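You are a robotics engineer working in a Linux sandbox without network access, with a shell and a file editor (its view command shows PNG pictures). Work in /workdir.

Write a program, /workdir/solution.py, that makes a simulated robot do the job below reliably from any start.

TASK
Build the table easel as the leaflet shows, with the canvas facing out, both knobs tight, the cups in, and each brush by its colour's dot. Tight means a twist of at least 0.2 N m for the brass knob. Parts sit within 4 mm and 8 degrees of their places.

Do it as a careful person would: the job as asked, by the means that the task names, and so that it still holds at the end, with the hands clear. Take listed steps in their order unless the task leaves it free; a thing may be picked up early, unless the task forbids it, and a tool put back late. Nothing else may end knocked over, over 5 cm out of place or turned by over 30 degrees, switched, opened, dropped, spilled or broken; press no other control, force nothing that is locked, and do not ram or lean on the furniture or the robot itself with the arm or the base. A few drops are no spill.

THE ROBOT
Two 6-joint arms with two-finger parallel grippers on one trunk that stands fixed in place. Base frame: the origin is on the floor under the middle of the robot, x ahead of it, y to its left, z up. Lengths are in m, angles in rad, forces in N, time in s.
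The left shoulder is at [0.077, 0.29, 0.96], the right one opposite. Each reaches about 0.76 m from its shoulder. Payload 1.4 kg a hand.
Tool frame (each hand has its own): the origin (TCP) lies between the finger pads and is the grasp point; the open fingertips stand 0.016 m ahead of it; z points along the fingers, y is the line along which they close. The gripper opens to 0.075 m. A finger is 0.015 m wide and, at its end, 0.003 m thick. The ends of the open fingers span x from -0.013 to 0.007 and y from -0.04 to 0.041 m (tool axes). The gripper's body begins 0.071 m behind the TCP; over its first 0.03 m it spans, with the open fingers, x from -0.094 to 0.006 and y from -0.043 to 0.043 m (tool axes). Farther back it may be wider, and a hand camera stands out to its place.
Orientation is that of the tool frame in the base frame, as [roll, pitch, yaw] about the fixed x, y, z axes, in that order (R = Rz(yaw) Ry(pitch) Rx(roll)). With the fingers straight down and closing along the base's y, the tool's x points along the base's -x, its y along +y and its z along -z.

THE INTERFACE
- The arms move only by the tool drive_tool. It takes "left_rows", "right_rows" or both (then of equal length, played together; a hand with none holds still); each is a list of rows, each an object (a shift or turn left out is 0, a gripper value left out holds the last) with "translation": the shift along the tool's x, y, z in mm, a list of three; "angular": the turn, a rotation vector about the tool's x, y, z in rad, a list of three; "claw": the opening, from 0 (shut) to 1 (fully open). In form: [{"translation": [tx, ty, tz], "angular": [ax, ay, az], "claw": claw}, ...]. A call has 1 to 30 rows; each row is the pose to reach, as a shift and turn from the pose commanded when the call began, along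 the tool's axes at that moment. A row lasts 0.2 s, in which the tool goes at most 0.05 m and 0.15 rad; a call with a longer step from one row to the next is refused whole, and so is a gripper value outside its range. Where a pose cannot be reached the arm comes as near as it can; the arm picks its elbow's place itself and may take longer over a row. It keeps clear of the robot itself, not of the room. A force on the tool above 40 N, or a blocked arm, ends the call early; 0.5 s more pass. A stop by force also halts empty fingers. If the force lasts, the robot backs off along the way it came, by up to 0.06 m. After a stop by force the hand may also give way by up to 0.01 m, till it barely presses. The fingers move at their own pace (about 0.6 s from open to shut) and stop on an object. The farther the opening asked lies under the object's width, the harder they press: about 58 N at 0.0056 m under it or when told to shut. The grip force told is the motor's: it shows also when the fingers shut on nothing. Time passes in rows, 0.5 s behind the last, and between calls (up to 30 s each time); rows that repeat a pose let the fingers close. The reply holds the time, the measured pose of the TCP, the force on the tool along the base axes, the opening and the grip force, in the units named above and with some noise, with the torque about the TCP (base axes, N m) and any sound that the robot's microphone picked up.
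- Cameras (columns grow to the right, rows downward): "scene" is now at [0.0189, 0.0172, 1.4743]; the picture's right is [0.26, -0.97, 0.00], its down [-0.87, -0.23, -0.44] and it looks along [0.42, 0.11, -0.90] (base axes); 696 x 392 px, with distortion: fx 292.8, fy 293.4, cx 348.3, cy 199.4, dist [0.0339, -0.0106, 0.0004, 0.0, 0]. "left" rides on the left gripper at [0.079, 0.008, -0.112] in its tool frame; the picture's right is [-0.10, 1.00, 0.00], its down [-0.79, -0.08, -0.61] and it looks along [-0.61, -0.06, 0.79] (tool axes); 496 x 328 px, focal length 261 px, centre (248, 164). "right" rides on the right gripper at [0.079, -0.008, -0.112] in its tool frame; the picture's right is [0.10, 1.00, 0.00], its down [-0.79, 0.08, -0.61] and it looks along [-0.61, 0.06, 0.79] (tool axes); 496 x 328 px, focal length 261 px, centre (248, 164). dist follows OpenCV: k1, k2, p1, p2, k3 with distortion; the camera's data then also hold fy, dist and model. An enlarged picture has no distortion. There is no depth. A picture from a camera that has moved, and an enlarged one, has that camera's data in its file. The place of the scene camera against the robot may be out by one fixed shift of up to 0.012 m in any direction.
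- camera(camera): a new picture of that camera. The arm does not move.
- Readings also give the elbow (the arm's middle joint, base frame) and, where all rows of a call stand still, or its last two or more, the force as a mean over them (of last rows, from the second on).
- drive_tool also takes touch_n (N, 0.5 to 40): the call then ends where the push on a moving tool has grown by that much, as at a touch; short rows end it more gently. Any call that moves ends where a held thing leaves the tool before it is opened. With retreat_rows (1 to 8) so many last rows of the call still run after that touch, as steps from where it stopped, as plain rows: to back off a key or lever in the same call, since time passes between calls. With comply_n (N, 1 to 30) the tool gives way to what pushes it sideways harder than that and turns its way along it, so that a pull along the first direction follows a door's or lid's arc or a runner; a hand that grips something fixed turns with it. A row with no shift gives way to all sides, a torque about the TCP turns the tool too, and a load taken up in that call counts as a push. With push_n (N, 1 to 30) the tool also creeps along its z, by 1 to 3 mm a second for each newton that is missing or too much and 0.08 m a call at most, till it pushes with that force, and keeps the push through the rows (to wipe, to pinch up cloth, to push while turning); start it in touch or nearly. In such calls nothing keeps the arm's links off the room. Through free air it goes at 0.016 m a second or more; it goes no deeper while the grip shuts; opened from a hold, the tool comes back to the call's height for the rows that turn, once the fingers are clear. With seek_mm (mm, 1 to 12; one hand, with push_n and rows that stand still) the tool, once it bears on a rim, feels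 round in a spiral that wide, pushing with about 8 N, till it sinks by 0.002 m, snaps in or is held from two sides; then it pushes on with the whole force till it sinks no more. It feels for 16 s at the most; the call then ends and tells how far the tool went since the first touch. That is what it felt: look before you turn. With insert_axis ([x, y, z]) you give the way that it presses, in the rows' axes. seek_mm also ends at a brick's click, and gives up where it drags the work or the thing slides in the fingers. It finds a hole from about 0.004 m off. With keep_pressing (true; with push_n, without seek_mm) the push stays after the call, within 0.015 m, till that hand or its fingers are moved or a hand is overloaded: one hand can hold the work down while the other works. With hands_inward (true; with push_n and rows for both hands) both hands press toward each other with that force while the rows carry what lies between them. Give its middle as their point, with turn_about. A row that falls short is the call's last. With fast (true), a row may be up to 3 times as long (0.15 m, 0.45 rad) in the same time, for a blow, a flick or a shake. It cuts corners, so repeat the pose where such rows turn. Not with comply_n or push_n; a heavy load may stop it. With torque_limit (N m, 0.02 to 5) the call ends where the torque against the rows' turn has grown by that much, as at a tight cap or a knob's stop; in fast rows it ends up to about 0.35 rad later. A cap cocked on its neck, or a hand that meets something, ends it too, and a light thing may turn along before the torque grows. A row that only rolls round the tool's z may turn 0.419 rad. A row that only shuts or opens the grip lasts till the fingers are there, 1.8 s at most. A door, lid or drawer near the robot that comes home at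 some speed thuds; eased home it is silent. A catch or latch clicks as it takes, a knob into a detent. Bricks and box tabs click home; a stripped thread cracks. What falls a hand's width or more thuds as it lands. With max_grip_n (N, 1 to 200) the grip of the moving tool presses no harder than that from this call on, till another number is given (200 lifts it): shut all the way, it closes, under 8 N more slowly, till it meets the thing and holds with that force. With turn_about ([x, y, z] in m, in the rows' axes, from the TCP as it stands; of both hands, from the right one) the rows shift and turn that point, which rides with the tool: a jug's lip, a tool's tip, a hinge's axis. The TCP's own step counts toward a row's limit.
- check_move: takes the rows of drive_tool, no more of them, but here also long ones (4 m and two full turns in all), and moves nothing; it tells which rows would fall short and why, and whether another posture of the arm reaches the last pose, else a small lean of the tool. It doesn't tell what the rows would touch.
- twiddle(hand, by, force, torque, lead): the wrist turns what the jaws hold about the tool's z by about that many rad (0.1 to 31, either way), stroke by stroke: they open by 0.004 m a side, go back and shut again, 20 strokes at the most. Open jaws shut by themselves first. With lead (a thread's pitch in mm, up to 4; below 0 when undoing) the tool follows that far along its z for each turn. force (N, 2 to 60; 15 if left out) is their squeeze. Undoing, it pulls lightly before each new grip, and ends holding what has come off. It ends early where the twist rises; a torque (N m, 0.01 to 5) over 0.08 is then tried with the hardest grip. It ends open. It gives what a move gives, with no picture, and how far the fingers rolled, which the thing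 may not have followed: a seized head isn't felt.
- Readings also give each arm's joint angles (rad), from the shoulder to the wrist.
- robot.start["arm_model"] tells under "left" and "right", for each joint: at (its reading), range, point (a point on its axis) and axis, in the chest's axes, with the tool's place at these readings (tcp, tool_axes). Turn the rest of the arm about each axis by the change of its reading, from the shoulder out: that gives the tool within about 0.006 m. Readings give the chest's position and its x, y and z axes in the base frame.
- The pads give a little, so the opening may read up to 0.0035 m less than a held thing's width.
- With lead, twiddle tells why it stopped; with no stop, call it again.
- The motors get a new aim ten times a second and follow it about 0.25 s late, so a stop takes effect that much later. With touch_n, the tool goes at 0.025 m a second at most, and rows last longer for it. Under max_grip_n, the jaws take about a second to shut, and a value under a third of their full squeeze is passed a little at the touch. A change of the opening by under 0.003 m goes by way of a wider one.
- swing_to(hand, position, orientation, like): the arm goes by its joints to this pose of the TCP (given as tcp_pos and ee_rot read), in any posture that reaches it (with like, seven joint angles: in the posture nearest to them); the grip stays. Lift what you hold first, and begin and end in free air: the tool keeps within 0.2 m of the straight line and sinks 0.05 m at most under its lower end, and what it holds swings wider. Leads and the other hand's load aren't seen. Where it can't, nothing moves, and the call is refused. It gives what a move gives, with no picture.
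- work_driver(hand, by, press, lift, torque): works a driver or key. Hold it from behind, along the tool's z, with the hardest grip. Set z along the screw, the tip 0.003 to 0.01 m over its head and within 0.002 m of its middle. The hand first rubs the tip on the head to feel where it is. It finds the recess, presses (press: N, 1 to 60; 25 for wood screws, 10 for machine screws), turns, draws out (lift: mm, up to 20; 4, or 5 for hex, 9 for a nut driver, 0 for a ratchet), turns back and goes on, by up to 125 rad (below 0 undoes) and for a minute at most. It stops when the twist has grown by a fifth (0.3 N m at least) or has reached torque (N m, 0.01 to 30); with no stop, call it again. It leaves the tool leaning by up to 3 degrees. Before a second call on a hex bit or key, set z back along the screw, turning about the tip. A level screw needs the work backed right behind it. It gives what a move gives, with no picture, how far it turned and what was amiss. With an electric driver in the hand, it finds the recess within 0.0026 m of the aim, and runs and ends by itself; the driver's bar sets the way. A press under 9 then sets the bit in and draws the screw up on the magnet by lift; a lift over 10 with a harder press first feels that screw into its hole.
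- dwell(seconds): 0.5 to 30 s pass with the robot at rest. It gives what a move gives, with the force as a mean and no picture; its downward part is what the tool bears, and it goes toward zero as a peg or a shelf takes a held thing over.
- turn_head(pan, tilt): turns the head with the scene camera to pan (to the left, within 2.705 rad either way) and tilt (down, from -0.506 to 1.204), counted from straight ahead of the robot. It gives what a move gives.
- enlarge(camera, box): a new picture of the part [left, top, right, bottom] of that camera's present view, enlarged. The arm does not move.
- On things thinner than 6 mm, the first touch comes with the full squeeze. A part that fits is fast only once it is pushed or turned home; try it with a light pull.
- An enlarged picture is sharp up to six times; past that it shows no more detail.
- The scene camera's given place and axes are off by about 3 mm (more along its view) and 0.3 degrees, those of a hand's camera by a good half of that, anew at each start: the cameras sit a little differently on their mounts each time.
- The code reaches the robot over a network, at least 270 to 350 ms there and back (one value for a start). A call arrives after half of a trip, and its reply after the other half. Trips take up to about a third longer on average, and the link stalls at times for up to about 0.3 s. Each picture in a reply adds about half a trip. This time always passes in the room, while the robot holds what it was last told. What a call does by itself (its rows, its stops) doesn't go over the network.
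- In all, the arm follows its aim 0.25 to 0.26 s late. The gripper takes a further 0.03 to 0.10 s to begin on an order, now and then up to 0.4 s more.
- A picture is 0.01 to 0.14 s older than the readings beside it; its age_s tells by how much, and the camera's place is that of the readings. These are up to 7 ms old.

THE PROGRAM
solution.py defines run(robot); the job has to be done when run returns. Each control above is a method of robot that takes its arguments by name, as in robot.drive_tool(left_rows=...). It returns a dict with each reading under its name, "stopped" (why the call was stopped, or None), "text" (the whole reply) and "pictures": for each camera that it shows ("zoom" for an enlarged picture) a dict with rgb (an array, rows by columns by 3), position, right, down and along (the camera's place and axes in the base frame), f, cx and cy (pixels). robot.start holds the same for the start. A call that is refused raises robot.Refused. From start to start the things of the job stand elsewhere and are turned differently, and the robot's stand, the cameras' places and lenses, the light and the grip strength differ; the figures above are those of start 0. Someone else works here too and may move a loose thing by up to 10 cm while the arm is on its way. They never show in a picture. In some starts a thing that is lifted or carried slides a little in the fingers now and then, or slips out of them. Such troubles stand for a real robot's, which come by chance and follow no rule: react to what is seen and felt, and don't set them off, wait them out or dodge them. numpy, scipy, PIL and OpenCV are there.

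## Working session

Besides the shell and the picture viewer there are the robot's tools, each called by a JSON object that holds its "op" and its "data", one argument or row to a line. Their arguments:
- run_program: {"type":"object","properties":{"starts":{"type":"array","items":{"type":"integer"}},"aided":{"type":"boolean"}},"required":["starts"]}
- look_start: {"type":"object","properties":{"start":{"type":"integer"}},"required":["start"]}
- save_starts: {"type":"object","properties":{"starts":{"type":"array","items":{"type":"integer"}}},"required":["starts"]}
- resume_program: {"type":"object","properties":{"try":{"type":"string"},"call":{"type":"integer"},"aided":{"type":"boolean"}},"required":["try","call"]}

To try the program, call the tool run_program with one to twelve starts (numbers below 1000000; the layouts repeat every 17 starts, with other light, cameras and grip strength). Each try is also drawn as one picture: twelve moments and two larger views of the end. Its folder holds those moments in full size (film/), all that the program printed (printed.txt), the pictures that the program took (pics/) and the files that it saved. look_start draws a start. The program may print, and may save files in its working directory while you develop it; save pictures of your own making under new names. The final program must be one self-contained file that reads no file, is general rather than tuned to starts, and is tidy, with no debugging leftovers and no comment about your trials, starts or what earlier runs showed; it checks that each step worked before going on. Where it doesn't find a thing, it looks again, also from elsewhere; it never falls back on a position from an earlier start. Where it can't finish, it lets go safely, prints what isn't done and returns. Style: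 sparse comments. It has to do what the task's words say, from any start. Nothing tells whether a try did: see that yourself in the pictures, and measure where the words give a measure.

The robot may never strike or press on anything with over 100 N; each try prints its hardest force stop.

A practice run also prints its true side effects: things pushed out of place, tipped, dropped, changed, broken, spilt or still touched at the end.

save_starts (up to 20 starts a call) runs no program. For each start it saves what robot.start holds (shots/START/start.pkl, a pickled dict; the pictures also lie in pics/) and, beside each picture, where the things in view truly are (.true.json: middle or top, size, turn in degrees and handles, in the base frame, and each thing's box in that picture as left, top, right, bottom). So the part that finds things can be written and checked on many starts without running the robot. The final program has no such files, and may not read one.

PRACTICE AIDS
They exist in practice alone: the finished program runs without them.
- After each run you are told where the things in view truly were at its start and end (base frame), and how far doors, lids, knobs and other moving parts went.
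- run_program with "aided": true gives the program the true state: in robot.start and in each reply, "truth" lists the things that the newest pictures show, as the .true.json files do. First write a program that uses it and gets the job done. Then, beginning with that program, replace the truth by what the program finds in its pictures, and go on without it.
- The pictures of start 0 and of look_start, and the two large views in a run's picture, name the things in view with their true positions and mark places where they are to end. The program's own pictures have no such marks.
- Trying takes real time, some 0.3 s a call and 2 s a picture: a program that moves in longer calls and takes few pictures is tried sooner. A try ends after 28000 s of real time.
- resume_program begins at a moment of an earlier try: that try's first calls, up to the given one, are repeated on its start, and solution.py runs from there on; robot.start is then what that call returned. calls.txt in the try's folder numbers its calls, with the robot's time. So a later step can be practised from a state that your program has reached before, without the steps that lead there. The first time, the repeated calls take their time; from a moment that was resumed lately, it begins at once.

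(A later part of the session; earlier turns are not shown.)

View /workdir/tmp/m.png

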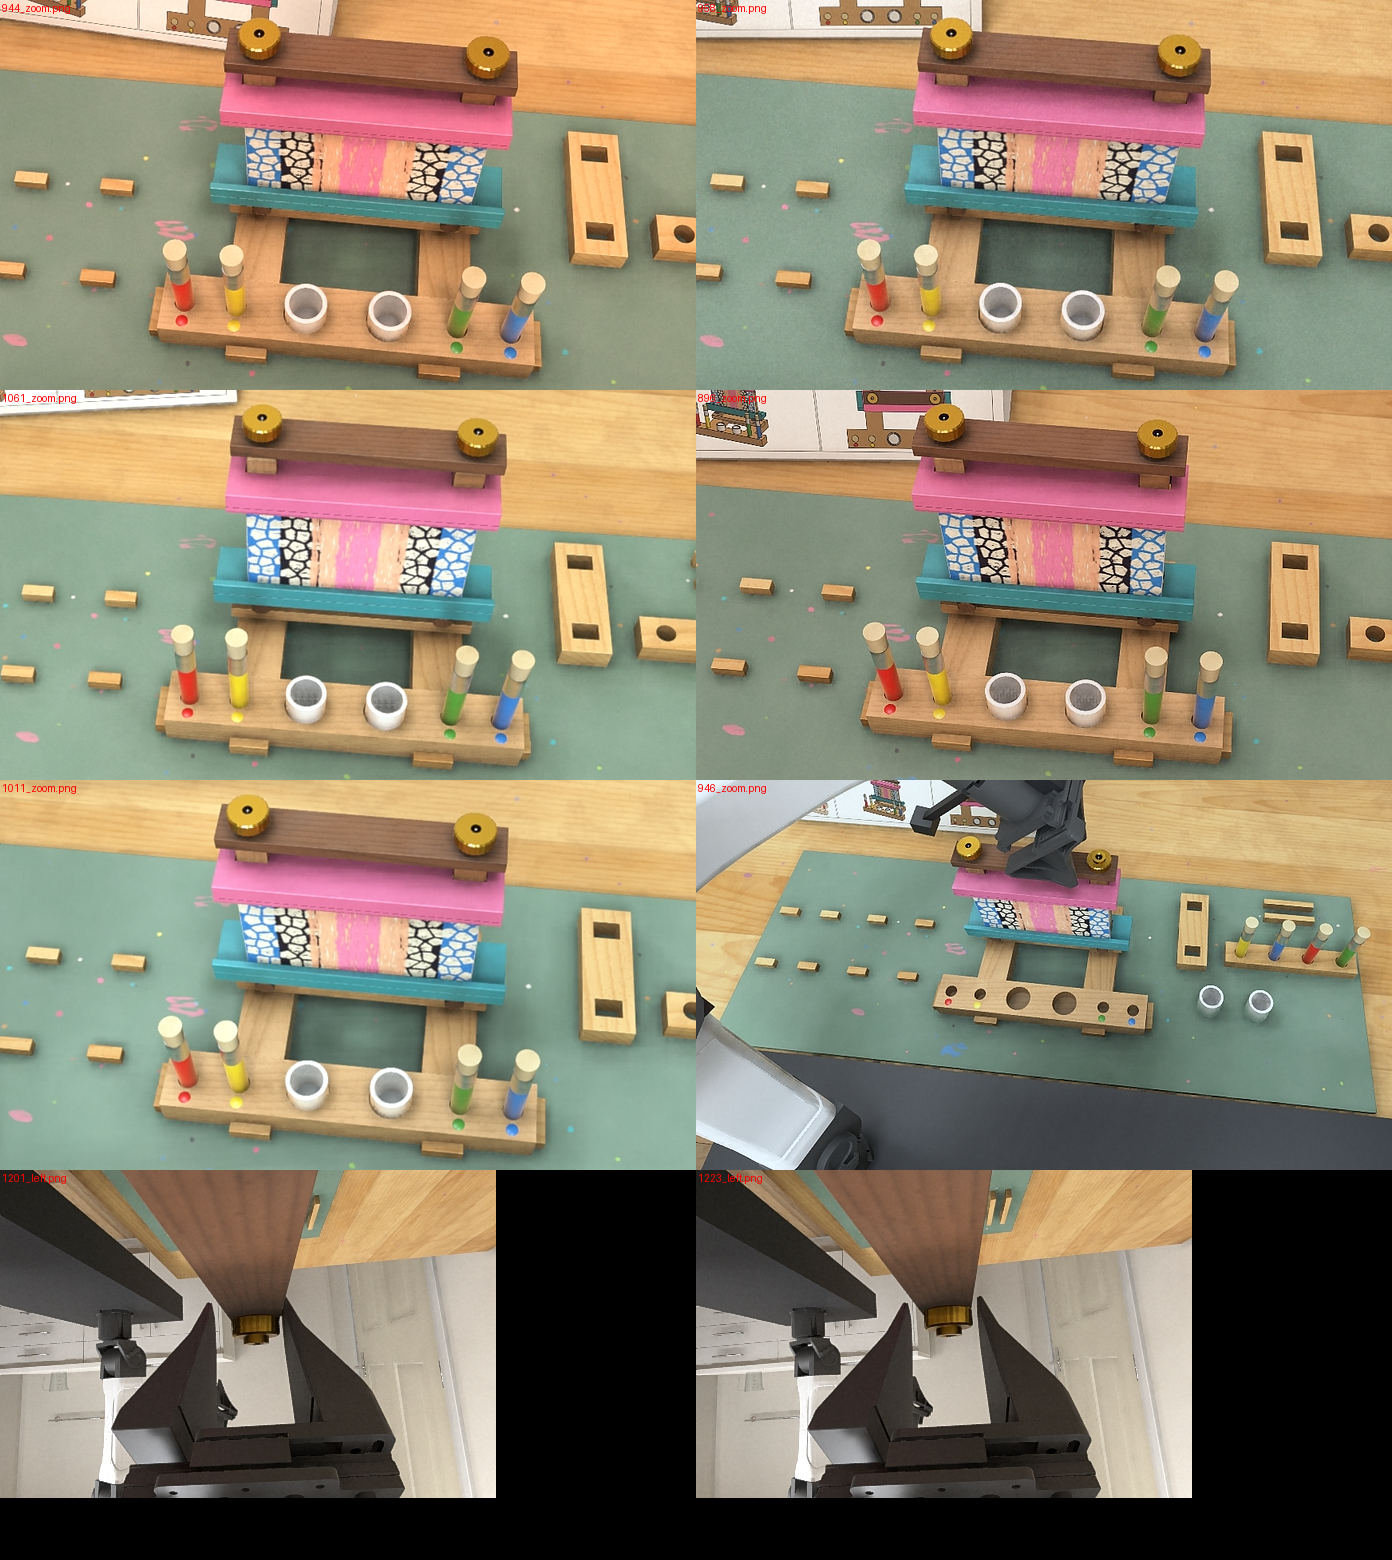

